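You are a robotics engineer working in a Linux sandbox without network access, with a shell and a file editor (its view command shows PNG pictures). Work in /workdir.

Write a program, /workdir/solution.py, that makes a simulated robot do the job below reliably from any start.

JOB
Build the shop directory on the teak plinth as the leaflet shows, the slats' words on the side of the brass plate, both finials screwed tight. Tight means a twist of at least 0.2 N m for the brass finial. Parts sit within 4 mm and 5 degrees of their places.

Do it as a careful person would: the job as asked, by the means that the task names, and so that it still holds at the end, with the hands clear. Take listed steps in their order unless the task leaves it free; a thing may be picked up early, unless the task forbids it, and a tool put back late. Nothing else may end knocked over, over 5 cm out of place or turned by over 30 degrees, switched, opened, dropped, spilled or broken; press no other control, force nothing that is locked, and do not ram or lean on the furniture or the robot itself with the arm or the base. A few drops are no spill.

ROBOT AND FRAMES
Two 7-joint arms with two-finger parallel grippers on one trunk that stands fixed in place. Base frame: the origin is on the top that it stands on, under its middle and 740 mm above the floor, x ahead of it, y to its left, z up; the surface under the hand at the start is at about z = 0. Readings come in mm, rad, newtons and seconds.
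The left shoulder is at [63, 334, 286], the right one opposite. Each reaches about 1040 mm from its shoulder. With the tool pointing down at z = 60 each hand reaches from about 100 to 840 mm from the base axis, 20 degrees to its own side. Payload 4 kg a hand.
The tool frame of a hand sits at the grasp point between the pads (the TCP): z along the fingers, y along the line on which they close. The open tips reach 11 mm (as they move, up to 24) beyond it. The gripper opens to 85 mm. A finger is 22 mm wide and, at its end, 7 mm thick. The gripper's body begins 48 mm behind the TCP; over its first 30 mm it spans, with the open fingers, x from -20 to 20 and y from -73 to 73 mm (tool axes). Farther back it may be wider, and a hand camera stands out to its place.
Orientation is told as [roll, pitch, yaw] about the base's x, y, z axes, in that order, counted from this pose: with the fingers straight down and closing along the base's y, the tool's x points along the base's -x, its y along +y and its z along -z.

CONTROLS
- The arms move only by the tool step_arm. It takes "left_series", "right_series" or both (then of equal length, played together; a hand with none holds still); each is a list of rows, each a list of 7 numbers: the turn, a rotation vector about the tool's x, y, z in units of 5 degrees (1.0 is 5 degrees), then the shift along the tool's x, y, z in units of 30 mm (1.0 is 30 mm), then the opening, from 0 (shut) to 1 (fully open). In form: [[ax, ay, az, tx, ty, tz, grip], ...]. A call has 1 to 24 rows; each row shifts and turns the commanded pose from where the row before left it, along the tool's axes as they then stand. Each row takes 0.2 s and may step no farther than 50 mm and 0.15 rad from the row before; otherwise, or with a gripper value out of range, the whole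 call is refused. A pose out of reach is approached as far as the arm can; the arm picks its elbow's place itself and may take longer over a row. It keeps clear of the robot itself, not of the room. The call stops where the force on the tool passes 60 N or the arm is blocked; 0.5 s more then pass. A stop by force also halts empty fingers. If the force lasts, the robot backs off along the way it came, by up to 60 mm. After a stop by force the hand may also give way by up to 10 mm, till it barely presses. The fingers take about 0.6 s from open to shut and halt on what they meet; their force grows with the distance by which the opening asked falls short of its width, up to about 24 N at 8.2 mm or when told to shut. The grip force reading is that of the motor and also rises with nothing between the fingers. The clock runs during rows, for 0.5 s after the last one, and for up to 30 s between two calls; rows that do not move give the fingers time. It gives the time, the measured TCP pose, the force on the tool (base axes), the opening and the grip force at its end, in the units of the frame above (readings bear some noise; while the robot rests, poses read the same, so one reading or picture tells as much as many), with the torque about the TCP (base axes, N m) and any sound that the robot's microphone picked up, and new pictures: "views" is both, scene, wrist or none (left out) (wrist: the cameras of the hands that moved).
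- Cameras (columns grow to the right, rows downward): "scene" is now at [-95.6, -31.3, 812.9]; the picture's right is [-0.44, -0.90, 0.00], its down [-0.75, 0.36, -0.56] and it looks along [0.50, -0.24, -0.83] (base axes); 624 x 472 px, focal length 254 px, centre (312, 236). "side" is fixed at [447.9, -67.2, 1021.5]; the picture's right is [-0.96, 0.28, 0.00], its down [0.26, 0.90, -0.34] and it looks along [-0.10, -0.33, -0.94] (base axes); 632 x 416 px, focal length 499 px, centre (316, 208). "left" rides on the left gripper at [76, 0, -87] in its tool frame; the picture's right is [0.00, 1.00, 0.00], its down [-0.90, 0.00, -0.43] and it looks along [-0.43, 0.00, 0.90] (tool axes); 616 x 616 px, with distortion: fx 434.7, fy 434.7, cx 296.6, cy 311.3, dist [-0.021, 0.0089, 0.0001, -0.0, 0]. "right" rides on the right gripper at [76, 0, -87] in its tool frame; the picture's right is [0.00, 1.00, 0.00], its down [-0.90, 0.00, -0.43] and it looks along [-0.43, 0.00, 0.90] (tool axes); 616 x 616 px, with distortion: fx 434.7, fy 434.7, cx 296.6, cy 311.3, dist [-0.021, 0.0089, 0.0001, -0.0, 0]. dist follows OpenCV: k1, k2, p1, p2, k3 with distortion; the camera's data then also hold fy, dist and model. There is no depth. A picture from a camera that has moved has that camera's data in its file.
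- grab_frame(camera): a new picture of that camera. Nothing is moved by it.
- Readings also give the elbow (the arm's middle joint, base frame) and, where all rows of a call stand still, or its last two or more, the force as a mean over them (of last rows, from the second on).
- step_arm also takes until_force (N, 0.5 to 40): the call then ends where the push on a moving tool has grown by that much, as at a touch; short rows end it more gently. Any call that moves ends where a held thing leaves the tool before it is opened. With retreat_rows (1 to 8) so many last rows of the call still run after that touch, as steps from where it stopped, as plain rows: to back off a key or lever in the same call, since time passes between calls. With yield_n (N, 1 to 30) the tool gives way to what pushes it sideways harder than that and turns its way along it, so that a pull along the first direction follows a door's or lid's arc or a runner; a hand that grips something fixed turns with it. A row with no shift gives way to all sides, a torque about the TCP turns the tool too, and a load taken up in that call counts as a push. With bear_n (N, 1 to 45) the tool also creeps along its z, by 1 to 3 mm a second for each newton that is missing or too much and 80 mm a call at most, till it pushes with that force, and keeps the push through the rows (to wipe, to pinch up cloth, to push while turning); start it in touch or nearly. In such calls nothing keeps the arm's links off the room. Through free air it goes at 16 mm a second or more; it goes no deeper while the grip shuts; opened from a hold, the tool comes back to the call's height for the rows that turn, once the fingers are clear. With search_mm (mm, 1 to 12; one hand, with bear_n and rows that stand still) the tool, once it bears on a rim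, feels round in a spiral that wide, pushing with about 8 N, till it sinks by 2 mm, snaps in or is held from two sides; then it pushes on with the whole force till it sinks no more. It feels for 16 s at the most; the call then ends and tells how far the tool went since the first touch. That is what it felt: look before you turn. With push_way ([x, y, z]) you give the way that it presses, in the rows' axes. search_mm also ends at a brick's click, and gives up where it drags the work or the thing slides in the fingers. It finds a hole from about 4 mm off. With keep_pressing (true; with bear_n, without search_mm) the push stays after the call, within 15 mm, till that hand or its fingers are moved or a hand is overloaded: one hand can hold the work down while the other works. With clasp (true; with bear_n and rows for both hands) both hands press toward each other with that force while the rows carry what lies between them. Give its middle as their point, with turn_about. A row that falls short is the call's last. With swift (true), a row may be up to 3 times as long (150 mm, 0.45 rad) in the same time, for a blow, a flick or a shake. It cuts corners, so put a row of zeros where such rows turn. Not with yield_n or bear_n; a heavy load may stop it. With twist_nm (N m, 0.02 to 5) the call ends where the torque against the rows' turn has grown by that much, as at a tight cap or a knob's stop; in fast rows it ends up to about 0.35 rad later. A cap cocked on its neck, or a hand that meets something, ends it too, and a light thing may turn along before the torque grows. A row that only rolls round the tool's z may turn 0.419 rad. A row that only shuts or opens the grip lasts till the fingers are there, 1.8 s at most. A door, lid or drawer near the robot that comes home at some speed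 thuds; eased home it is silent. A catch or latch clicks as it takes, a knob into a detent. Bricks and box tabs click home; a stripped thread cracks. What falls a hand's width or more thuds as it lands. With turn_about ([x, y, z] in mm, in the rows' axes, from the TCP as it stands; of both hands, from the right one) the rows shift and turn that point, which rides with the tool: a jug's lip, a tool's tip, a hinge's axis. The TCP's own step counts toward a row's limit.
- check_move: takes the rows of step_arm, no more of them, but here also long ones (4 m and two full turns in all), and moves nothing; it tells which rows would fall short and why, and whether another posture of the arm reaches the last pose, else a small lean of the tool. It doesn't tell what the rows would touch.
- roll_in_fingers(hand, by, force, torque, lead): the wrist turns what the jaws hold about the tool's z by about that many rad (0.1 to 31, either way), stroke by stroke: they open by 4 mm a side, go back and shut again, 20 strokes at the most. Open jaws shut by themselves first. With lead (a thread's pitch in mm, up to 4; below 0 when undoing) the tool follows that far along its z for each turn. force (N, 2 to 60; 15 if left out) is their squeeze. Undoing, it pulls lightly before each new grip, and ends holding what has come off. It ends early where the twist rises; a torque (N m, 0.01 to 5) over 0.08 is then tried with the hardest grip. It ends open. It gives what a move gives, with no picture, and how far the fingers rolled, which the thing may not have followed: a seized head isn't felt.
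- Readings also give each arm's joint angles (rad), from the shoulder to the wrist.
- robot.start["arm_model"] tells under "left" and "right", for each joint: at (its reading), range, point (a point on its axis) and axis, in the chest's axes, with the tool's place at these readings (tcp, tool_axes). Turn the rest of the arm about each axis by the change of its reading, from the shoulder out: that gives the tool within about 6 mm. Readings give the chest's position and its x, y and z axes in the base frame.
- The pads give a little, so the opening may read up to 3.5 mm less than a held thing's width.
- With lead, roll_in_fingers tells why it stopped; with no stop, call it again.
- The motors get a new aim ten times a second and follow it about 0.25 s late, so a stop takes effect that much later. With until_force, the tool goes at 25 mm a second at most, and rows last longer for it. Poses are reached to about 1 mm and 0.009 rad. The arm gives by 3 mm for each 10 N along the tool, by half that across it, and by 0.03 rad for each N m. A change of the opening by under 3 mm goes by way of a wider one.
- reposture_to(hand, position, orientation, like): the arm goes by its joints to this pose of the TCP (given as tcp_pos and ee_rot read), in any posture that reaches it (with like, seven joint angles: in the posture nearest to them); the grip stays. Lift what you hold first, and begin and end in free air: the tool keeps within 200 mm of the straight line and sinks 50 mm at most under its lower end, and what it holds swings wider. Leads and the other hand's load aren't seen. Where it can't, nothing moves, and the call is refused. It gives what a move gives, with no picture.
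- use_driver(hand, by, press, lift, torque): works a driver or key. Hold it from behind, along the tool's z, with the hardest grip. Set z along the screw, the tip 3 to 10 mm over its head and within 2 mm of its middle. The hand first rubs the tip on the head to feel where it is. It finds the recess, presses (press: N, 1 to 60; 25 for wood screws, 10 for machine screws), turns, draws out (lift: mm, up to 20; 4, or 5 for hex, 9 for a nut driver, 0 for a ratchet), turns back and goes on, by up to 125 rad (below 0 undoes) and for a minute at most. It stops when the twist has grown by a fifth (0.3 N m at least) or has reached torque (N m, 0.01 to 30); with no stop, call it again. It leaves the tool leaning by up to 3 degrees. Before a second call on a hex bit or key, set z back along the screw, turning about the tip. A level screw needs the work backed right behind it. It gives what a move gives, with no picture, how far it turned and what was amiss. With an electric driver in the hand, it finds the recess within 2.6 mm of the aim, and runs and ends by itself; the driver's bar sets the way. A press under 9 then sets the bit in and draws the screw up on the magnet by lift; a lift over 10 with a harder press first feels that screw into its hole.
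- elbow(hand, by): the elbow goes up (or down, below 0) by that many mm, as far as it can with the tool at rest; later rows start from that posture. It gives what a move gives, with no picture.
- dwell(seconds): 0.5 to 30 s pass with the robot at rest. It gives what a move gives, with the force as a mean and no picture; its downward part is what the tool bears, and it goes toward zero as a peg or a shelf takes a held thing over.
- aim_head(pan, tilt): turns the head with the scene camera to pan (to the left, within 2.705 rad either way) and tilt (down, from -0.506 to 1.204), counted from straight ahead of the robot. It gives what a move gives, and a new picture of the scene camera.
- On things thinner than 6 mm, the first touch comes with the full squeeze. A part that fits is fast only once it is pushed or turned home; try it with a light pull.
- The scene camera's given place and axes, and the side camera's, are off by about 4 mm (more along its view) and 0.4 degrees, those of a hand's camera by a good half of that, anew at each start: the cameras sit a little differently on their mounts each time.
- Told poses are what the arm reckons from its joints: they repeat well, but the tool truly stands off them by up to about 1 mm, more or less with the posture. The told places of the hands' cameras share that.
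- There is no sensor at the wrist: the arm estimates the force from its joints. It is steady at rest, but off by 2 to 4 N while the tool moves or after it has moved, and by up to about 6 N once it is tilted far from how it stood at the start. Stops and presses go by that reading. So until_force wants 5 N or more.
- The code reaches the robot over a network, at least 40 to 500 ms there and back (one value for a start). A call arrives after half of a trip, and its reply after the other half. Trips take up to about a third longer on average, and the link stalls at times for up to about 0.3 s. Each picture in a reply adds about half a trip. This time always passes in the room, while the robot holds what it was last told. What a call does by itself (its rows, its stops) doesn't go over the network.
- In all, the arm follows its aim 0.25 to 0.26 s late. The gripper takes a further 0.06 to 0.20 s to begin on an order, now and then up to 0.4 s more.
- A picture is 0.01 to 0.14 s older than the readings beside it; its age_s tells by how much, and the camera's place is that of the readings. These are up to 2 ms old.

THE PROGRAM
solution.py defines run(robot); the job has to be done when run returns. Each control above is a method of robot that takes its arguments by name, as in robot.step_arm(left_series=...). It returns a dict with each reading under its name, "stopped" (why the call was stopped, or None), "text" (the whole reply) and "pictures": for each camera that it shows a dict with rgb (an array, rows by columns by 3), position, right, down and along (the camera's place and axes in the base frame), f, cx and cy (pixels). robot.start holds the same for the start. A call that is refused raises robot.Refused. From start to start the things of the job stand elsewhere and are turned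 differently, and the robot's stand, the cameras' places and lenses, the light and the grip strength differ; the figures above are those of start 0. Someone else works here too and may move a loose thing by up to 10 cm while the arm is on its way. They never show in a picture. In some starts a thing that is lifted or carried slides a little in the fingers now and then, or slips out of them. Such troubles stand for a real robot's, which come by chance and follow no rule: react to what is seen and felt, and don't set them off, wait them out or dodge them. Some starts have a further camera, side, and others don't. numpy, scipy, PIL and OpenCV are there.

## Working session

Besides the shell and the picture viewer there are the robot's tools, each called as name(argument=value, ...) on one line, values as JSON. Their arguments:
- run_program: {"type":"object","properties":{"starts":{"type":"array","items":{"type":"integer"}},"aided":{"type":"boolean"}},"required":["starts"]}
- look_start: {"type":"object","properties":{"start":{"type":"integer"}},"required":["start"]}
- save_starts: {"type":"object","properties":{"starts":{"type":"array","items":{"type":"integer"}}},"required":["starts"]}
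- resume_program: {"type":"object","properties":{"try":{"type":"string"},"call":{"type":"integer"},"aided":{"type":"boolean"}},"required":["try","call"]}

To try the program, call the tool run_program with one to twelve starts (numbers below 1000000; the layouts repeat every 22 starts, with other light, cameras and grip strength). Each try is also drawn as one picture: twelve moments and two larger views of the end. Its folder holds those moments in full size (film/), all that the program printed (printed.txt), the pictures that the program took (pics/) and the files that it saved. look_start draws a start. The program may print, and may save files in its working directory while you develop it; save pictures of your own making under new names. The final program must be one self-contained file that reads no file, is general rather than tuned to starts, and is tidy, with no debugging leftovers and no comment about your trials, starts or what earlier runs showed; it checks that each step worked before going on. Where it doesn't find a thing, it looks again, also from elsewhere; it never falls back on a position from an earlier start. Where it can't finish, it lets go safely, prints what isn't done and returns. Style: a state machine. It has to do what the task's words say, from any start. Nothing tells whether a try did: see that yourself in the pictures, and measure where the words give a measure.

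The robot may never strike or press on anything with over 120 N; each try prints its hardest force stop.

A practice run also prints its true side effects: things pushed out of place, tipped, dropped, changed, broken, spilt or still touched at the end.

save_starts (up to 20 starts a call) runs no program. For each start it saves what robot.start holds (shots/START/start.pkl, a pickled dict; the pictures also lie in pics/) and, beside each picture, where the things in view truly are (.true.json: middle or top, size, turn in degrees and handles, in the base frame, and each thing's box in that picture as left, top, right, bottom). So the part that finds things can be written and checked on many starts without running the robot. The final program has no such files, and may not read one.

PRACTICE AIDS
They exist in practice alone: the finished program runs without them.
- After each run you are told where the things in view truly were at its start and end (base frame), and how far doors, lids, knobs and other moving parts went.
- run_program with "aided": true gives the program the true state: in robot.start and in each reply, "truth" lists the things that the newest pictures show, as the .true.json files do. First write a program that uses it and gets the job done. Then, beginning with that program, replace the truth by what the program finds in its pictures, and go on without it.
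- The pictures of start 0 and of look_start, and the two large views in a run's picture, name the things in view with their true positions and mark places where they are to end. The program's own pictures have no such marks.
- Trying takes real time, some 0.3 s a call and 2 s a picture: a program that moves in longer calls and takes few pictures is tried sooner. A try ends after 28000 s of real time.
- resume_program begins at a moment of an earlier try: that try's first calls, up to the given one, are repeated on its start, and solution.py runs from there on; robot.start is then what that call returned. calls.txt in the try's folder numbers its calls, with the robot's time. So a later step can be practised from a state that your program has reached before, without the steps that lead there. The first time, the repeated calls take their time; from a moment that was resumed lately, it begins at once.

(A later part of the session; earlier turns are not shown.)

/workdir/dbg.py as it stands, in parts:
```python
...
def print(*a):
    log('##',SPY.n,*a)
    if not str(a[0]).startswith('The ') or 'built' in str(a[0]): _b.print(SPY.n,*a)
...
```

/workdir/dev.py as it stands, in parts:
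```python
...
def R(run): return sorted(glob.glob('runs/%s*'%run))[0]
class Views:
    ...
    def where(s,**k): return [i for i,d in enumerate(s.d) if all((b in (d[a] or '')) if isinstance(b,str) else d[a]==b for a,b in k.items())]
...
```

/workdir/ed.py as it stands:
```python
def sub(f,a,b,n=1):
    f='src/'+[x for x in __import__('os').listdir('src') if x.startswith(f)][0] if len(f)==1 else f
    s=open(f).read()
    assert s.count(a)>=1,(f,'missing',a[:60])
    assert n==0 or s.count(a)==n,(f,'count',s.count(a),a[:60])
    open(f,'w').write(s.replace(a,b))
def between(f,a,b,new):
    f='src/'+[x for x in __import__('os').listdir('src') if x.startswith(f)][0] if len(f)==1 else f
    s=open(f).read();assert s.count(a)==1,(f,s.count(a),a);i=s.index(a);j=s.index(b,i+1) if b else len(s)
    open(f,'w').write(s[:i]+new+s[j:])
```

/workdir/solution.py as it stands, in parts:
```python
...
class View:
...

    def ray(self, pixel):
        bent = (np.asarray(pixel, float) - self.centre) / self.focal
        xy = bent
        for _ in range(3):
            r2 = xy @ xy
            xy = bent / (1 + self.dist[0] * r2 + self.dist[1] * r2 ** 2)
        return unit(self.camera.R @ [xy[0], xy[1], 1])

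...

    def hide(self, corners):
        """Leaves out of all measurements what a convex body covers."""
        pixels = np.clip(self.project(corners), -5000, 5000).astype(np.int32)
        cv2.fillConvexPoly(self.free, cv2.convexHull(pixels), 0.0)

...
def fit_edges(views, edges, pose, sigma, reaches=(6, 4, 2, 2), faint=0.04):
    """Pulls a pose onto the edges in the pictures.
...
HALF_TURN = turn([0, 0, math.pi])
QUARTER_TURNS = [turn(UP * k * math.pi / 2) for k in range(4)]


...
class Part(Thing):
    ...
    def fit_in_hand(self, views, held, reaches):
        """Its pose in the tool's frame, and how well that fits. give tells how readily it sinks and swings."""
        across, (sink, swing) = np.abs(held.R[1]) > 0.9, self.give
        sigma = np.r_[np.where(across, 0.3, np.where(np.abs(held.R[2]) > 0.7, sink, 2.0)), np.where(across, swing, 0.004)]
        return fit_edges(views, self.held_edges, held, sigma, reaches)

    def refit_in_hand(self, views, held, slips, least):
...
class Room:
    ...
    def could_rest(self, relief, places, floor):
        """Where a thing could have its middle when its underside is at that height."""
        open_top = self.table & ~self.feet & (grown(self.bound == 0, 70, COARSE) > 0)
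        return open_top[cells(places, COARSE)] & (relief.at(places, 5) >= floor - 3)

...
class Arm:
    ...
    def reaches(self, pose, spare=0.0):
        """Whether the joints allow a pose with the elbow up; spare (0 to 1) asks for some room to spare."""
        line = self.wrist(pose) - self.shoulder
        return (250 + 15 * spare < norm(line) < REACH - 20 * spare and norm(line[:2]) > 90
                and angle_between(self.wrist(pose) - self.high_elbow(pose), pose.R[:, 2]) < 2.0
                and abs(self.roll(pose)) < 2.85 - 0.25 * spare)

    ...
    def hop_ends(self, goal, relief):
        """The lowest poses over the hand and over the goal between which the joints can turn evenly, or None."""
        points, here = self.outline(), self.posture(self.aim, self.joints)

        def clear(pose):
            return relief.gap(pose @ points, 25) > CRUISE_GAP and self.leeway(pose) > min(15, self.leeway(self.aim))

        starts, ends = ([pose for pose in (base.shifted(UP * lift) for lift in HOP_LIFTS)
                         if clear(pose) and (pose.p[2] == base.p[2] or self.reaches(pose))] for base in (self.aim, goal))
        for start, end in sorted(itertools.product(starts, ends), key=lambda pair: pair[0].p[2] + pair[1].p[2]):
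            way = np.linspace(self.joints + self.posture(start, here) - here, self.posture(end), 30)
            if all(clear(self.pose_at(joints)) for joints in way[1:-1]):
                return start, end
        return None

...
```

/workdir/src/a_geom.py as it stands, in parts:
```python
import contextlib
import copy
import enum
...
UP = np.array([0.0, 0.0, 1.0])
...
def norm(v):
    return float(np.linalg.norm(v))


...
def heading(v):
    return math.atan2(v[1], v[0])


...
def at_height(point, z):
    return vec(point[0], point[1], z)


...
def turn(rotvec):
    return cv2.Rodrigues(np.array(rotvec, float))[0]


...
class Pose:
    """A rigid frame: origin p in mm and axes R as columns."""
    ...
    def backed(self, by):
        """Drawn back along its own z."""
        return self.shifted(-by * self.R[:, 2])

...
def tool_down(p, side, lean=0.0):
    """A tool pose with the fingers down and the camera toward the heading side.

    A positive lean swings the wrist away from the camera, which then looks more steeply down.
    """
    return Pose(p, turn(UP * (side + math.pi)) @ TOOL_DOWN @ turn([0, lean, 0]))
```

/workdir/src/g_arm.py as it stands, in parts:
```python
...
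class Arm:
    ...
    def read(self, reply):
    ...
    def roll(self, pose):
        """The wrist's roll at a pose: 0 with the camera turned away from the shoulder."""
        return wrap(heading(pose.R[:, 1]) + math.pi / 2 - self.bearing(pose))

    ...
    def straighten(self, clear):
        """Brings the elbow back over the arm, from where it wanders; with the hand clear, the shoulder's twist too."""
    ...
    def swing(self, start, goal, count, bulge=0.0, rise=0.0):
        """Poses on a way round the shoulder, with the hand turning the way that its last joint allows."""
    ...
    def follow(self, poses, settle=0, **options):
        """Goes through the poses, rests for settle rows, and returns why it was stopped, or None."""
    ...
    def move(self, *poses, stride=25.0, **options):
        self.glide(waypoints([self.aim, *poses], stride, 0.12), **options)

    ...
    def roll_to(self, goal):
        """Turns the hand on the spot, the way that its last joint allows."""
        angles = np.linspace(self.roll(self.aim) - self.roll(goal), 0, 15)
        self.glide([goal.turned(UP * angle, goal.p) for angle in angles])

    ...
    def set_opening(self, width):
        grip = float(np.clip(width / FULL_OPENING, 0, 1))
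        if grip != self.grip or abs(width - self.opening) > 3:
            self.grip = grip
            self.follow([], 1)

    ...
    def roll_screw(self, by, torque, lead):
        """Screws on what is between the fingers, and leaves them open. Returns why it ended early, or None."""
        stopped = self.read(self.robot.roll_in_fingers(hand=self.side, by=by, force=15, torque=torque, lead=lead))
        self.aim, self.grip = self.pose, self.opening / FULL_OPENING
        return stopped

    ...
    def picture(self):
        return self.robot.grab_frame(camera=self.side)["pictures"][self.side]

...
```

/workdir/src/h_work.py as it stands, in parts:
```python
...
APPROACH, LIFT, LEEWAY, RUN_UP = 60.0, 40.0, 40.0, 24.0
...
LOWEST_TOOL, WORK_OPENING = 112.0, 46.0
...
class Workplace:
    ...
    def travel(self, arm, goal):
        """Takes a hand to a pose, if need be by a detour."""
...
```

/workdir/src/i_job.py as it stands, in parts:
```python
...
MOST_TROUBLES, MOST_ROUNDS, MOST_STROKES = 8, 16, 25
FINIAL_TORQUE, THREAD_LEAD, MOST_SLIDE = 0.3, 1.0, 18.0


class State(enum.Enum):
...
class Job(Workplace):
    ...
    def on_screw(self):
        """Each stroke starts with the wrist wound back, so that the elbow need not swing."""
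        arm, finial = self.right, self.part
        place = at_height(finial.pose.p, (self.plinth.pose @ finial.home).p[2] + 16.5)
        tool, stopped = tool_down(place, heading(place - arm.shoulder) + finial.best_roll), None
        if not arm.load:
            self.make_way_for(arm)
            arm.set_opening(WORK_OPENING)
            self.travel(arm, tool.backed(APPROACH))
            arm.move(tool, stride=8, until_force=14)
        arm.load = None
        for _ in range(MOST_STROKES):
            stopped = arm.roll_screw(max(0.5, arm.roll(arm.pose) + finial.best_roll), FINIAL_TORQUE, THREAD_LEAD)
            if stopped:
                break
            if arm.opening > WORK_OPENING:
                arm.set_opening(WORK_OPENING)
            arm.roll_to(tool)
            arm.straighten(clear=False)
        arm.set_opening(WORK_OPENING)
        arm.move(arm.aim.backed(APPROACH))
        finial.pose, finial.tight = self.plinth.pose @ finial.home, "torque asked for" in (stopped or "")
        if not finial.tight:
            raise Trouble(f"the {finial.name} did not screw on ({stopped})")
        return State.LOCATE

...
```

View /workdir/tmp/a.png

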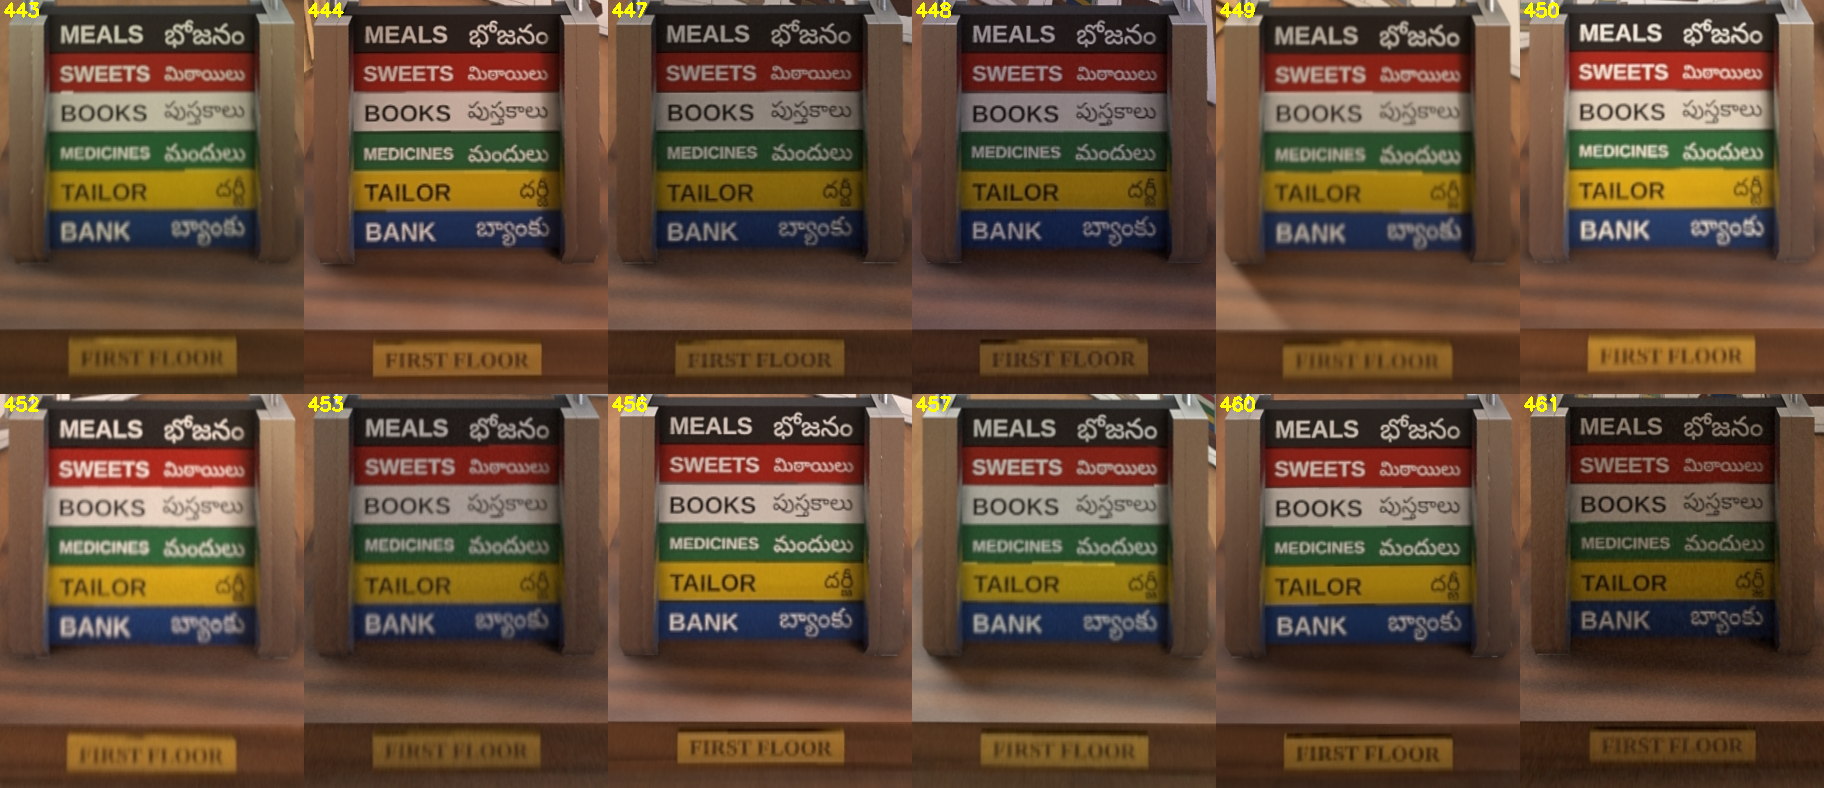

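```bash
cd /workdir; grep -B1 -A2 "out of reach" runs/029_start444/log.txt | cut -c1-170 | head -40; grep -A12 "torque asked" runs/029_start444/log.txt | cut -c1-170 | head -16
```

```text
   el 11 step right tcp [ 376. -208.  450.] roll1 elbow [ -13. -488.  669.] swivel -24 [ 63. -25.  22. 107.  21.  64. -22.]
   TEXT 12 right hand out of reach, approached as far as the arm can: row 1
   el 12 elbo right tcp [ 376. -208.  450.] roll0 elbow [ -41. -454.  675.] swivel -15 [ 49. -23.  15. 106.  13.  62. -13.]
   el 13 repo right tcp [ 376. -208.  450.] roll0 elbow [ -77. -390.  679.] swivel 0 [ 21. -21.   1. 106.  -1.  61.   2.]
--
   el 19 step right tcp [ 256. -614.  450.] roll0 elbow [ -99. -291.  673.] swivel -22 [-16. -23.  21. 106.  20.  63. -21.]
   TEXT 20 right hand out of reach, approached as far as the arm can: row 1
   el 20 elbo right tcp [ 256. -614.  450.] roll0 elbow [ -76. -261.  678.] swivel -14 [-29. -21.  15. 106.  13.  61. -13.]
   el 21 repo right tcp [ 257. -613.  450.] roll-0 elbow [ -32. -220.  682.] swivel -2 [-52. -20.   2. 105.   1.  60.  -1.]
--
   el 110 step right tcp [ 440. -393.  257.] roll71 elbow [ 152. -428.  685.] swivel -17 [-44.  19. -45.  99.  14.  68.  57.]
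   TEXT 111 right hand out of reach, approached as far as the arm can: row 1
   el 111 elbo right tcp [ 440. -393.  257.] roll71 elbow [ 152. -411.  689.] swivel -13 [-38.  17. -37.  99.  11.  67.  61.]
   view 22 call 112 right [ 440.5 -393.2  257.2] lean0 roll71
--
   el 152 step right tcp [147. -94. 104.] roll29 elbow [ 184. -256.  681.] swivel -16 [ 34.  21. -44. 137.  28.  31.  -1.]
   TEXT 153 right hand out of reach, approached as far as the arm can: row 1
   el 153 elbo right tcp [147. -94. 104.] roll29 elbow [ 167. -252.  685.] swivel -13 [ 39.  19. -37. 137.  23.  30.   5.]
   el 154 repo right tcp [147. -94. 104.] roll29 elbow [ 110. -234.  692.] swivel -2 [ 66.  15.  -4. 138.   2.  27.  28.]
--
   el 214 step right tcp [183.  72. 150.] roll120 elbow [ 211. -179.  649.] swivel -26 [ 47.  31. -50. 113.  50.  52.  77.]
   TEXT 215 right hand out of reach, approached as far as the arm can: row 1
   el 215 elbo right tcp [183.  72. 151.] roll120 elbow [ 122. -179.  674.] swivel -8 [ 70.  23. -17. 114.  31.  41.  95.]
   el 216 repo right tcp [183.  72. 150.] roll120 elbow [  91. -175.  676.] swivel -2 [ 81.  22.  -1. 114.  21.  39. 104.]
--
   el 226 step right tcp [230.  50.  96.] roll-134 elbow [ 67. -92. 633.] swivel 19 [  90.   34.   35.  111.  -28.   44. -107.]
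   TEXT 227 right hand out of reach, approached as far as the arm can: row 1
   el 227 elbo right tcp [230.  50.  96.] roll-134 elbow [  80. -100.  637.] swivel 16 [  87.   33.   30.  110.  -24.   43. -111.]
   el 228 repo right tcp [230.  50.  96.] roll-134 elbow [ 150. -135.  647.] swivel -0 [  67.   31.    1.  109.   -1.   40. -132.]
--
   el 258 step right tcp [317. -68. 149.] roll3 elbow [ 311. -208.  601.] swivel -23 [ 27.  42. -32.  90.  18.  81. -15.]
   TEXT 259 right hand out of reach, approached as far as the arm can: row 1
   el 259 elbo right tcp [317. -68. 149.] roll3 elbow [ 271. -177.  616.] swivel -11 [ 37.  39. -15.  90.   9.  79.  -5.]
   el 260 repo right tcp [317. -68. 150.] roll3 elbow [ 242. -152.  621.] swivel -2 [45. 37. -2. 91.  2. 78.  2.]
--
   el 314 step right tcp [188. -87. 105.] roll36 elbow [ 202. -260.  676.] swivel -17 [ 29.  23. -42. 133.  28.  33.   7.]
   TEXT 315 right hand out of reach, approached as far as the arm can: row 1
   el 315 elbo right tcp [188. -87. 105.] roll36 elbow [ 182. -253.  681.] swivel -13 [ 35.  21. -34. 133.  22.  32.  14.]
   el 316 repo right tcp [188. -87. 104.] roll37 elbow [ 121. -224.  688.] swivel -0 [ 63.  17.   1. 134.  -1.  29.  39.]
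--
   TEXT 567 stopped: the twist at the wrist rose to the torque asked for
   el 567 roll right tcp [ 301. -315.  238.] roll26 elbow [  32. -363.  704.] swivel -5 [ 41.  -6.  34. 125.   4.  60.  22.]
   STOP 567 the twist at the wrist rose to the torque asked for
   rolled 567 [ 300.6 -315.2  238.2] 39.7 [ 0.5 -0.3  0.1]
   el 568 step right tcp [ 301. -315.  238.] roll26 elbow [  32. -363.  704.] swivel -5 [ 41.  -6.  34. 125.   4.  60.  22.]
   el 569 step right tcp [ 300. -316.  298.] roll26 elbow [   7. -384.  700.] swivel -9 [ 41. -11.  31. 116.   6.  73.  19.]
== LOCATE call 569 t=1172 cpu=23 first finial
   el 570 step right tcp [ 300. -316.  298.] roll26 elbow [   7. -384.  700.] swivel -9 [ 41. -11.  31. 116.   6.  73.  19.]
   el 571 repo right tcp [ 300. -316.  298.] roll26 elbow [   1. -345.  702.] swivel -1 [  9.  -8.   5. 116.   1.  72.  26.]
   el 573 step right tcp [ 289. -306.  285.] roll-51 elbow [  15. -335.  704.] swivel 0 [  0.  -6.   1. 117.  -5.  73. -48.]
   view 80 call 574 right [ 288.6 -306.3  285.4] lean6 roll-51
   el 576 step right tcp [ 290. -331.  286.] roll51 elbow [  16. -343.  704.] swivel -0 [ 10.  -6.   4. 117.   6.  73.  50.]
   view 81 call 577 right [ 290.4 -331.4  285.8] lean6 roll51
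  fit first finial [ 298.7 -317.4  221.9] y-6.1 t0.0 +z m0.91 from [ 298.5 -318.4  222.4] y-27.9 t0.0 +z TRUE d[ 0.7 -0.4 -0.1] y54 t0
## 577 The first finial is in place.
--
```

```bash
cd /workdir && cat runs/029_start444/printed.txt | head; tail -30 runs/029_start444/calls.txt | cut -c1-200; for r in runs/029*; do grep "out of reach" $r/log.txt | awk '{print $2}' | tr '\n' ' '; echo; done | head -4
```

```text
659 The directory is built.
630 1346.2 s step_arm
631 1348.6 s elbow
632 1358.8 s roll_in_fingers
633 1362.9 s step_arm
634 1365.2 s elbow
635 1375.6 s roll_in_fingers
636 1379.7 s step_arm
637 1382.5 s elbow
638 1392.5 s roll_in_fingers
639 1396.7 s step_arm
640 1399.2 s elbow
641 1409.2 s roll_in_fingers
642 1413.4 s step_arm
643 1417.1 s elbow
644 1434.3 s roll_in_fingers
645 1435.5 s step_arm
646 1437.4 s step_arm
647 1438.8 s step_arm
648 1440.5 s reposture_to
649 1440.8 s check_move
650 1444.2 s step_arm
651 1444.4 s grab_frame
652 1445.1 s check_move
653 1449.6 s step_arm
654 1449.9 s grab_frame
655 1451.8 s step_arm
656 1452.8 s step_arm
657 1453.2 s check_move
658 1457.3 s step_arm
659 1459.1 s reposture_to
4 16 20 24 168 266 385 455 491 500 532 546 584 614 617 620 623 626 629 632 635 638 641 709 712 715 718 721 724 727 730 733 736 
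12 20 111 153 215 227 259 315 375 390 470 539 542 545 548 551 554 557 560 563 566 616 619 622 625 628 631 634 637 640 643 
4 17 25 207 217 225 231 282 290 294 298 388 413 436 510 581 622 668 798 801 804 807 810 813 816 819 822 825 
15 19 23 280 323 403 437 528 555 558 561 564 567 570 573 576 579 582 599 636 639 642 645 648 651 654 657 660 663 
```

```bash
cd /workdir; cat mkres.py build.sh; cat runs/029_start444/log.txt | grep -n "^== " | tail -8; grep "torque asked" runs/029_start444/log.txt | head -4; grep -h "rolled" runs/029_start444/log.txt | tail -26 | cut -c1-120
```

```text
# usage: mkres.py RUN CALL -> resume.py holding the last snapshot at or before CALL
from dev import *
import base64
d=[d for d in snaps(sys.argv[1]) if d['n']<=int(sys.argv[2])][-1]
open('resume.py','w').write('RESUME=%r\n'%base64.b64encode(zlib.compress(pickle.dumps(d))).decode());print(R(sys.argv[1]),'call',d['n'],d['state'],d['part'])
# usage: build.sh [extra files...]
cat src/*.py dbg.py "$@" > solution.py; python -m py_compile solution.py
739:== CHOOSE call 577 t=1185 cpu=23 first finial
740:== LOCATE call 577 t=1185 cpu=23 second finial
749:== PLAN call 588 t=1204 cpu=24 second finial
751:== FIT call 590 t=1206 cpu=24 second finial
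782:== SCREW call 613 t=1247 cpu=25 second finial
861:== LOCATE call 646 t=1437 cpu=25 second finial
870:== CHOOSE call 654 t=1450 cpu=26 second finial
871:== LEAVE call 654 t=1450 cpu=26 
   TEXT 567 stopped: the twist at the wrist rose to the torque asked for
   STOP 567 the twist at the wrist rose to the torque asked for
   TEXT 644 stopped: the twist at the wrist rose to the torque asked for
   STOP 644 the twist at the wrist rose to the torque asked for
   TEXT 564 fingers rolled: 3.595
   rolled 564 [ 300.5 -316.6  238.9] 40.7 [ 0.5 -0.1 -0.1]
   TEXT 567 fingers rolled: 2.217
   rolled 567 [ 300.6 -315.2  238.2] 39.7 [ 0.5 -0.3  0.1]
   TEXT 614 fingers rolled: 3.543
   rolled 614 [ 443.  -391.8  242. ] 40.7 [ 0.3 -0.4 -0.1]
   TEXT 617 fingers rolled: 3.595
   rolled 617 [ 443.1 -394.1  238.3] 38.4 [ 0.2 -0.3  0.1]
   TEXT 620 fingers rolled: 3.595
   rolled 620 [ 443.9 -394.   238.3] 40.7 [ 0.3 -0.3  0. ]
   TEXT 623 fingers rolled: 3.595
   rolled 623 [ 442.  -393.9  238.5] 38.9 [ 0.1 -0.2  0. ]
   TEXT 626 fingers rolled: 3.595
   rolled 626 [ 442.8 -394.8  238.2] 39.3 [ 0.4 -0.3  0.1]
   TEXT 629 fingers rolled: 3.595
   rolled 629 [ 442.6 -393.3  238.2] 40.3 [ 0.2 -0.2 -0.1]
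   TEXT 632 fingers rolled: 3.595
   rolled 632 [ 441.7 -394.5  238.3] 39.7 [ 0.3 -0.4  0.1]
   TEXT 635 fingers rolled: 3.595
   rolled 635 [ 442.8 -393.7  238.5] 40.7 [ 0.5 -0.1 -0.1]
   TEXT 638 fingers rolled: 3.595
   rolled 638 [ 443.4 -392.8  238.5] 38.9 [ 0.4 -0.1 -0. ]
   TEXT 641 fingers rolled: 3.595
   rolled 641 [ 442.1 -393.6  238.3] 40.7 [ 0.5 -0.4  0.1]
   TEXT 644 fingers rolled: 2.217
   rolled 644 [ 443.4 -394.   238.9] 39.7 [ 0.2 -0.4 -0.1]
```

```bash
cd /workdir && python mkres.py 029_start444 646 && cat > ex_tight.py <<'E'
def experiment(job):
    arm=job.right
    for finial,sign in ((job.finials[1],1),(job.finials[0],-1)):
        place=at_height(finial.pose.p,(job.plinth.pose@finial.home).p[2]+16.5)
        tool=tool_down(place,heading(place-arm.shoulder)+0.6)
        arm.set_opening(WORK_OPENING);job.travel(arm,tool.backed(APPROACH));arm.move(tool,stride=8,until_force=14)
        arm.set_opening(0);arm.follow([],3);t0=SPY.last['right_wrist_torque'][2];total=0
        for step in [0]+[0.5]*8+[1]*4+[2]*4:
            total+=step
            arm.follow([arm.aim@Pose(R=turn(UP*sign*math.radians(step)))],4);tq=SPY.last['right_wrist_torque'][2]-t0
            arm.picture();t=min((t for t in SPY.T if 'finial' in t['name']),key=lambda t:norm(np.array(t['centre'])-place),default={})
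            _b.print(finial.name,'tighten' if sign>0 else 'undo','hand %.1f'%total,'torque %.3f'%tq,'true yaw',t.get('yaw'),[l for l in SPY.last['text'].split('\n') if 'sound' in l or 'heard' in l])
        arm.set_opening(WORK_OPENING);arm.move(arm.aim.backed(APPROACH))
    return State.DONE
E
sh build.sh resume.py ex_tight.py
```

```text
runs/029_start444 call 646 LOCATE second finial
```

resume_program(try="029_start444", call=646, aided=true)

```text
start 444: the program ran to its end; ended at 1539 s after 83 calls; force stops 0; side effects: none; picture: runs/030_start444/film.png
truly, at the start (base frame, mm): teak plinth middle [370.0, -356.0, 20.0], turned -28.0 degrees; top rail middle [324.0, -618.0, 7.0], turned -42.0 degrees; grooved post middle [601.0, -539.0, 112.0], turned -27.0 degrees; grooved post middle [673.0, -576.0, 112.0], turned -27.0 degrees; name slat middle [154.0, -131.0, 21.0], turned -81.0 degrees; name slat middle [71.0, -145.0, 21.0], turned -81.0 degrees; name slat middle [278.0, -111.0, 21.0], turned -81.0 degrees; name slat middle [195.0, -124.0, 21.0], turned -81.0 degrees; name slat middle [113.0, -138.0, 21.0], turned -81.0 degrees; name slat middle [237.0, -117.0, 21.0], turned -81.0 degrees; brass finial middle [505.0, -500.0, 12.0], turned -54.0 degrees; brass finial middle [470.0, -543.0, 12.0], turned -17.0 degrees; post holder middle [637.0, -558.0, 16.0], turned -27.0 degrees; directory leaflet middle [628.0, -174.0, 133.0], turned -47.0 degrees
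truly, at the end (base frame, mm): teak plinth middle [370.0, -356.0, 20.0], turned -28.0 degrees; top rail middle [369.0, -356.0, 203.0], turned -28.0 degrees; grooved post middle [301.0, -319.0, 115.0], turned -28.0 degrees; grooved post middle [440.0, -393.0, 115.0], turned 151.0 degrees; name slat middle [370.0, -356.0, 52.0], turned -28.0 degrees; name slat middle [370.0, -356.0, 78.0], turned -28.0 degrees; name slat middle [370.0, -356.0, 104.0], turned -28.0 degrees; name slat middle [370.0, -356.0, 130.0], turned -28.0 degrees; name slat middle [370.0, -356.0, 156.0], turned -28.0 degrees; name slat middle [370.0, -356.0, 182.0], turned -28.0 degrees; brass finial middle [298.0, -318.0, 222.0], turned 69.0 degrees; slat holder middle [174.0, -128.0, 9.0], turned -81.0 degrees; directory leaflet middle [628.0, -174.0, 133.0], turned -47.0 degrees
second finial tighten hand 0.0 torque 0.030 true yaw 72.0 []
second finial tighten hand 0.5 torque 0.130 true yaw 72.0 []
second finial tighten hand 1.0 torque 0.230 true yaw 72.0 []
second finial tighten hand 1.5 torque 0.180 true yaw 72.0 []
second finial tighten hand 2.0 torque 0.140 true yaw 71.0 []
second finial tighten hand 2.5 torque 0.120 true yaw 71.0 []
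second finial tighten hand 3.0 torque 0.120 true yaw 71.0 []
second finial tighten hand 3.5 torque 0.000 true yaw 70.0 []
second finial tighten hand 4.0 torque 0.010 true yaw 70.0 []
second finial tighten hand 5.0 torque 0.030 true yaw 70.0 []
second finial tighten hand 6.0 torque 0.070 true yaw 70.0 []
second finial tighten hand 7.0 torque -0.040 true yaw 70.0 []
second finial tighten hand 8.0 torque 0.000 true yaw 70.0 []
second finial tighten hand 10.0 torque 0.020 true yaw 69.0 []
second finial tighten hand 12.0 torque -0.020 true yaw 69.0 []
second finial tighten hand 14.0 torque -0.100 true yaw 69.0 []
second finial tighten hand 16.0 torque -0.010 true yaw 69.0 []
first finial undo hand 0.0 torque 0.030 true yaw 54.0 []
first finial undo hand 0.5 torque 0.060 true yaw 54.0 []
first finial undo hand 1.0 torque -0.190 true yaw 54.0 []
first finial undo hand 1.5 torque -0.190 true yaw 55.0 []
first finial undo hand 2.0 torque -0.110 true yaw 55.0 []
first finial undo hand 2.5 torque -0.020 true yaw 55.0 []
first finial undo hand 3.0 torque -0.100 true yaw 56.0 []
first finial undo hand 3.5 torque -0.020 true yaw 56.0 []
first finial undo hand 4.0 torque -0.020 true yaw 57.0 []
first finial undo hand 5.0 torque -0.120 true yaw 58.0 []
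first finial undo hand 6.0 torque -0.140 true yaw 59.0 []
first finial undo hand 7.0 torque -0.230 true yaw 60.0 []
first finial undo hand 8.0 torque -0.200 true yaw 61.0 []
first finial undo hand 10.0 torque -0.160 true yaw 63.0 []
first finial undo hand 12.0 torque -0.040 true yaw 65.0 []
first finial undo hand 14.0 torque 0.020 true yaw 67.0 []
first finial undo hand 16.0 torque 0.030 true yaw 69.0 []
```

```bash
cd /workdir && cat > ex_tight.py <<'E'
def experiment(job):
    arm=job.right;finial=job.finials[1]
    place=at_height(finial.pose.p,(job.plinth.pose@finial.home).p[2]+16.5)
    tool=tool_down(place,heading(place-arm.shoulder)+0.9)
    def yaw():
        arm.picture();return min((t for t in SPY.T if 'finial' in t['name']),key=lambda t:norm(np.array(t['centre'])-place),default={}).get('yaw')
    def extra(r): return [l for l in r['text'].split('\n') if not l.startswith(('time_s','left_','right_','chest','head'))]
    arm.set_opening(WORK_OPENING);job.travel(arm,tool.backed(APPROACH));arm.move(tool,stride=8,until_force=14)
    _b.print('program left it at',yaw())
    for tq in (0.1,0.15,0.2,0.3,0.2,0.3,0.1,0.25,0.3,0.4,0.5,0.3):
        arm.set_opening(0);arm.move(arm.aim@Pose(R=turn(-UP*0.7)));arm.set_opening(WORK_OPENING);a=yaw();arm.roll_to(tool)
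        arm.roll_screw(2.0,tq,1.0);r=SPY.last
        _b.print('undone to',a,'asked',tq,'ends at',yaw(),extra(r));arm.set_opening(WORK_OPENING);arm.roll_to(tool);arm.straighten(False)
    arm.move(arm.aim.backed(APPROACH))
    return State.DONE
E
sh build.sh resume.py ex_tight.py
```

```text
(no output)
```

resume_program(try="029_start444", call=646, aided=true)

```text
start 444: the program ran to its end; ended at 1797 s after 114 calls; force stops 0; side effects: none; picture: runs/031_start444/film.png
truly, at the start (base frame, mm): teak plinth middle [370.0, -356.0, 20.0], turned -28.0 degrees; top rail middle [324.0, -618.0, 7.0], turned -42.0 degrees; grooved post middle [601.0, -539.0, 112.0], turned -27.0 degrees; grooved post middle [673.0, -576.0, 112.0], turned -27.0 degrees; name slat middle [154.0, -131.0, 21.0], turned -81.0 degrees; name slat middle [71.0, -145.0, 21.0], turned -81.0 degrees; name slat middle [278.0, -111.0, 21.0], turned -81.0 degrees; name slat middle [195.0, -124.0, 21.0], turned -81.0 degrees; name slat middle [113.0, -138.0, 21.0], turned -81.0 degrees; name slat middle [237.0, -117.0, 21.0], turned -81.0 degrees; brass finial middle [505.0, -500.0, 12.0], turned -54.0 degrees; brass finial middle [470.0, -543.0, 12.0], turned -17.0 degrees; post holder middle [637.0, -558.0, 16.0], turned -27.0 degrees; directory leaflet middle [628.0, -174.0, 133.0], turned -47.0 degrees
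truly, at the end (base frame, mm): teak plinth middle [370.0, -356.0, 20.0], turned -28.0 degrees; top rail middle [369.0, -356.0, 203.0], turned -28.0 degrees; grooved post middle [301.0, -319.0, 115.0], turned -28.0 degrees; grooved post middle [440.0, -393.0, 115.0], turned 153.0 degrees; name slat middle [370.0, -356.0, 52.0], turned -28.0 degrees; name slat middle [370.0, -356.0, 78.0], turned -28.0 degrees; name slat middle [371.0, -356.0, 104.0], turned -28.0 degrees; name slat middle [371.0, -356.0, 130.0], turned -28.0 degrees; name slat middle [371.0, -356.0, 156.0], turned -28.0 degrees; brass finial middle [298.0, -317.0, 222.0], turned 54.0 degrees; brass finial middle [443.0, -394.0, 222.0], turned 75.0 degrees; directory leaflet middle [628.0, -174.0, 133.0], turned -47.0 degrees; post holder middle [637.0, -557.0, 16.0], turned -27.0 degrees
program left it at 72.0
undone to 105.0 asked 0.1 ends at 91.0 ['fingers rolled: 0.209', 'strokes: 2', 'stopped: the twist at the wrist rose to the torque asked for']
undone to 130.0 asked 0.15 ends at 85.0 ['fingers rolled: 0.559', 'strokes: 2', 'stopped: the twist at the wrist rose to the torque asked for']
undone to 126.0 asked 0.2 ends at 82.0 ['fingers rolled: 0.75', 'strokes: 2', 'stopped: the twist at the wrist rose to the torque asked for']
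undone to 122.0 asked 0.3 ends at 75.0 ['fingers rolled: 0.785', 'strokes: 2', 'stopped: the twist at the wrist rose to the torque asked for']
undone to 105.0 asked 0.2 ends at 84.0 ['fingers rolled: 0.192', 'strokes: 2', 'stopped: the twist at the wrist rose to the torque asked for']
undone to 124.0 asked 0.3 ends at 71.0 ['fingers rolled: 0.716', 'strokes: 2', 'stopped: the twist at the wrist rose to the torque asked for']
undone to 105.0 asked 0.1 ends at 93.0 ['fingers rolled: 0.035', 'strokes: 2', 'stopped: the twist at the wrist rose to the torque asked for']
undone to 133.0 asked 0.25 ends at 78.0 ['fingers rolled: 0.96', 'strokes: 2', 'stopped: the twist at the wrist rose to the torque asked for']
undone to 107.0 asked 0.3 ends at 75.0 ['fingers rolled: 0.367', 'strokes: 2', 'stopped: the twist at the wrist rose to the torque asked for']
undone to 105.0 asked 0.4 ends at 68.0 ['fingers rolled: 1.03', 'strokes: 2', 'stopped: the twist at the wrist rose to the torque asked for']
undone to 105.0 asked 0.5 ends at 66.0 ['fingers rolled: 1.03', 'strokes: 2', 'stopped: the twist at the wrist rose to the torque asked for']
undone to 104.0 asked 0.3 ends at 75.0 ['fingers rolled: 0.384', 'strokes: 2', 'stopped: the twist at the wrist rose to the torque asked for']
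```

```bash
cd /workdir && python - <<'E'
from ed import *
sub('i','''FINIAL_TORQUE, THREAD_LEAD, MOST_SLIDE = 0.3, 1.0, 18.0
''','''FINIAL_TORQUE, LEAST_TORQUE, THREAD_LEAD, MOST_SLIDE = 0.3, 0.25, 1.0, 18.0
''')
sub('i','''        arm.load = None
        for _ in range(MOST_STROKES):
            stopped = arm.roll_screw(max(0.5, arm.roll(arm.pose) + finial.best_roll), FINIAL_TORQUE, THREAD_LEAD)
''','''        arm.load, torque = None, FINIAL_TORQUE if self.troubles < 3 else LEAST_TORQUE
        for _ in range(MOST_STROKES):
            stopped = arm.roll_screw(max(0.5, arm.roll(arm.pose) + finial.best_roll), torque, THREAD_LEAD)
''')
sub('i','''        """Each stroke starts with the wrist wound back, so that the elbow need not swing."""''','''        """Each stroke starts with the wrist wound back, so that the elbow need not swing.

        After repeated troubles it asks for a little less torque, which a weak grip can still give.
        """''')
sub('a','import contextlib\n','''"""Builds the shop directory on the teak plinth: two posts, six slats, the top rail and two finials.

The hand cameras survey the table, which gives a height map for the arms' ways and a rough place for each part.
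The state machine in Job then takes the parts in the leaflet's order: it looks at one closely, regrasps it if the
right hand cannot fit it from where it lies, fits it, and looks again to see that it sits in its place.
Lengths are in mm and angles in rad, in the robot's base frame unless said otherwise.
"""

import contextlib
''')
E
cat src/*.py > tmp/clean.py; awk 'length>120{print FILENAME": "FNR": "length}' src/*.py; python - <<'E'
import ast,re,collections
s=open('/workdir/tmp/clean.py').read();t=ast.parse(s)
names=collections.Counter(re.findall(r'[A-Za-z_]\w*',s))
defs=set()
for n in ast.walk(t):
    if isinstance(n,(ast.FunctionDef,ast.ClassDef)): defs.add(n.name)
    if isinstance(n,ast.Name) and isinstance(n.ctx,ast.Store): defs.add(n.id)
    if isinstance(n,ast.Attribute) and isinstance(n.ctx,ast.Store): defs.add(n.attr)
    if isinstance(n,ast.alias): defs.add(n.asname or n.name)
print('once:',sorted(d for d in defs if names[d]<2))
for f in ast.walk(t):
    if isinstance(f,ast.FunctionDef):
        loads={n.id for n in ast.walk(f) if isinstance(n,ast.Name) and isinstance(n.ctx,ast.Load)}
        st={n.id for n in ast.walk(f) if isinstance(n,ast.Name) and isinstance(n.ctx,ast.Store)}|{a.arg for a in f.args.args}
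        u=st-loads-{'_','self'}
        if u: print(f.name,u)
stores={n.attr for n in ast.walk(t) if isinstance(n,ast.Attribute) and isinstance(n.ctx,ast.Store)};loads={n.attr for n in ast.walk(t) if isinstance(n,ast.Attribute) and isinstance(n.ctx,ast.Load)}
print('attrs never read',stores-loads)
E
grep -n -i "truth\|open(\|pickle\|debug\|start [0-9]\|trial\b\|#" tmp/clean.py | grep -v "^[0-9]*:# ---" | cut -c1-150; grep -n "lambda" tmp/clean.py | grep " = lambda"
```

```text
src/e_parts.py: 277: 122
src/g_arm.py: 187: 121
once: ['QUARTER_TURNS', '__add__', '__matmul__', 'on_choose', 'on_find_plinth', 'on_fit', 'on_leave', 'on_level', 'on_locate', 'on_plan', 'on_recover', 'on_regrasp', 'on_screw', 'on_take_stock']
edges {'pose'}
viewing {'bearing'}
grasp_cost {'rank'}
adopt {'hint'}
patch {'attitude'}
attrs never read set()
576:                    trial = pose.turned(sign * move[3:], pose.p).shifted(sign * move[:3])
577:                    score = merit(trial)
580:                    pose, best = trial, score
602:# A part's frame has its origin in the middle of its body, with z up and x along its length when it is in place.
603:# The brass plate and the words face -y. A post's groove faces +x.
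884:        trials.sort(key=lambda trial: 0.3 * held.angle_to(trial) - steady_score(views, self.held_edges, trial, 2))
885:        fits = (self.fit_in_hand(views, trial, (4, 3, 2, 2)) for trial in trials[:8])
1283:    # Its shape
1367:    # Its ways
1436:    # Its moves
1516:    # Its hand and its camera
1627:    # Travelling
1686:    # Looking
1808:    # Planning
1882:    # Handling
2170:    # Steps shared by the states
592:        allowed = lambda grid: room.could_rest(relief, grid, floor)
```

```bash
cd /workdir && grep -n "\.ray(\|def ray" src/*.py; python - <<'E'
from ed import *
sub('e','QUARTER_TURNS = [turn(UP * k * math.pi / 2) for k in range(4)]\n','')
between('b','    def ray(self, pixel):','    def hide(self, corners):','')
sub('e','''        sigma = np.r_[np.where(across, 0.3, np.where(np.abs(held.R[2]) > 0.7, sink, 2.0)), np.where(across, swing, 0.004)]
        return fit_edges(views, self.held_edges, held, sigma, reaches)
''','''        shifts = np.where(across, 0.3, np.where(np.abs(held.R[2]) > 0.7, sink, 2.0))
        return fit_edges(views, self.held_edges, held, np.r_[shifts, np.where(across, swing, 0.004)], reaches)
''')
sub('g','''                         if clear(pose) and (pose.p[2] == base.p[2] or self.reaches(pose))] for base in (self.aim, goal))
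''','''                         if clear(pose) and (pose.p[2] == base.p[2] or self.reaches(pose))]
                        for base in (self.aim, goal))
''')
sub('d','''        allowed = lambda grid: room.could_rest(relief, grid, floor)
''','''        allowed = functools.partial(room.could_rest, relief, floor=floor)
''')
E
cat src/*.py > solution.py; cp solution.py old/clean_032.py; awk 'length>120' solution.py; python -c "import solution"; wc -l solution.py; sed -n 1,24p solution.py; python t50.py 2>&1 | head -3
```

```text
src/b_view.py:109:    def ray(self, pixel):
src/b_view.py:118:        ray = self.ray(pixel)
2346 solution.py
"""Builds the shop directory on the teak plinth: two posts, six slats, the top rail and two finials.

The hand cameras survey the table, which gives a height map for the arms' ways and a rough place for each part.
The state machine in Job then takes the parts in the leaflet's order: it looks at one closely, regrasps it if the
right hand cannot fit it from where it lies, fits it, and looks again to see that it sits in its place.
Lengths are in mm and angles in rad, in the robot's base frame unless said otherwise.
"""

import contextlib
import copy
import enum
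import functools
import itertools
import math

import cv2
import numpy as np
from scipy.ndimage import maximum_filter1d
from scipy.spatial.distance import cdist
from scipy.spatial.transform import Rotation

# ---------------------------------------------------------------- geometry

UP = np.array([0.0, 0.0, 1.0])
 62 |  3  2  1  1  1  1  4  2  1  2  4  2  2  2 free 6308
 54 |  1  1  1  1  1  4  0  2  0  2  3  0  1  1 free 6528
 42 |  1  2  1  1  1  1  3  5  1  2  1  1  1  1 free 6671
```

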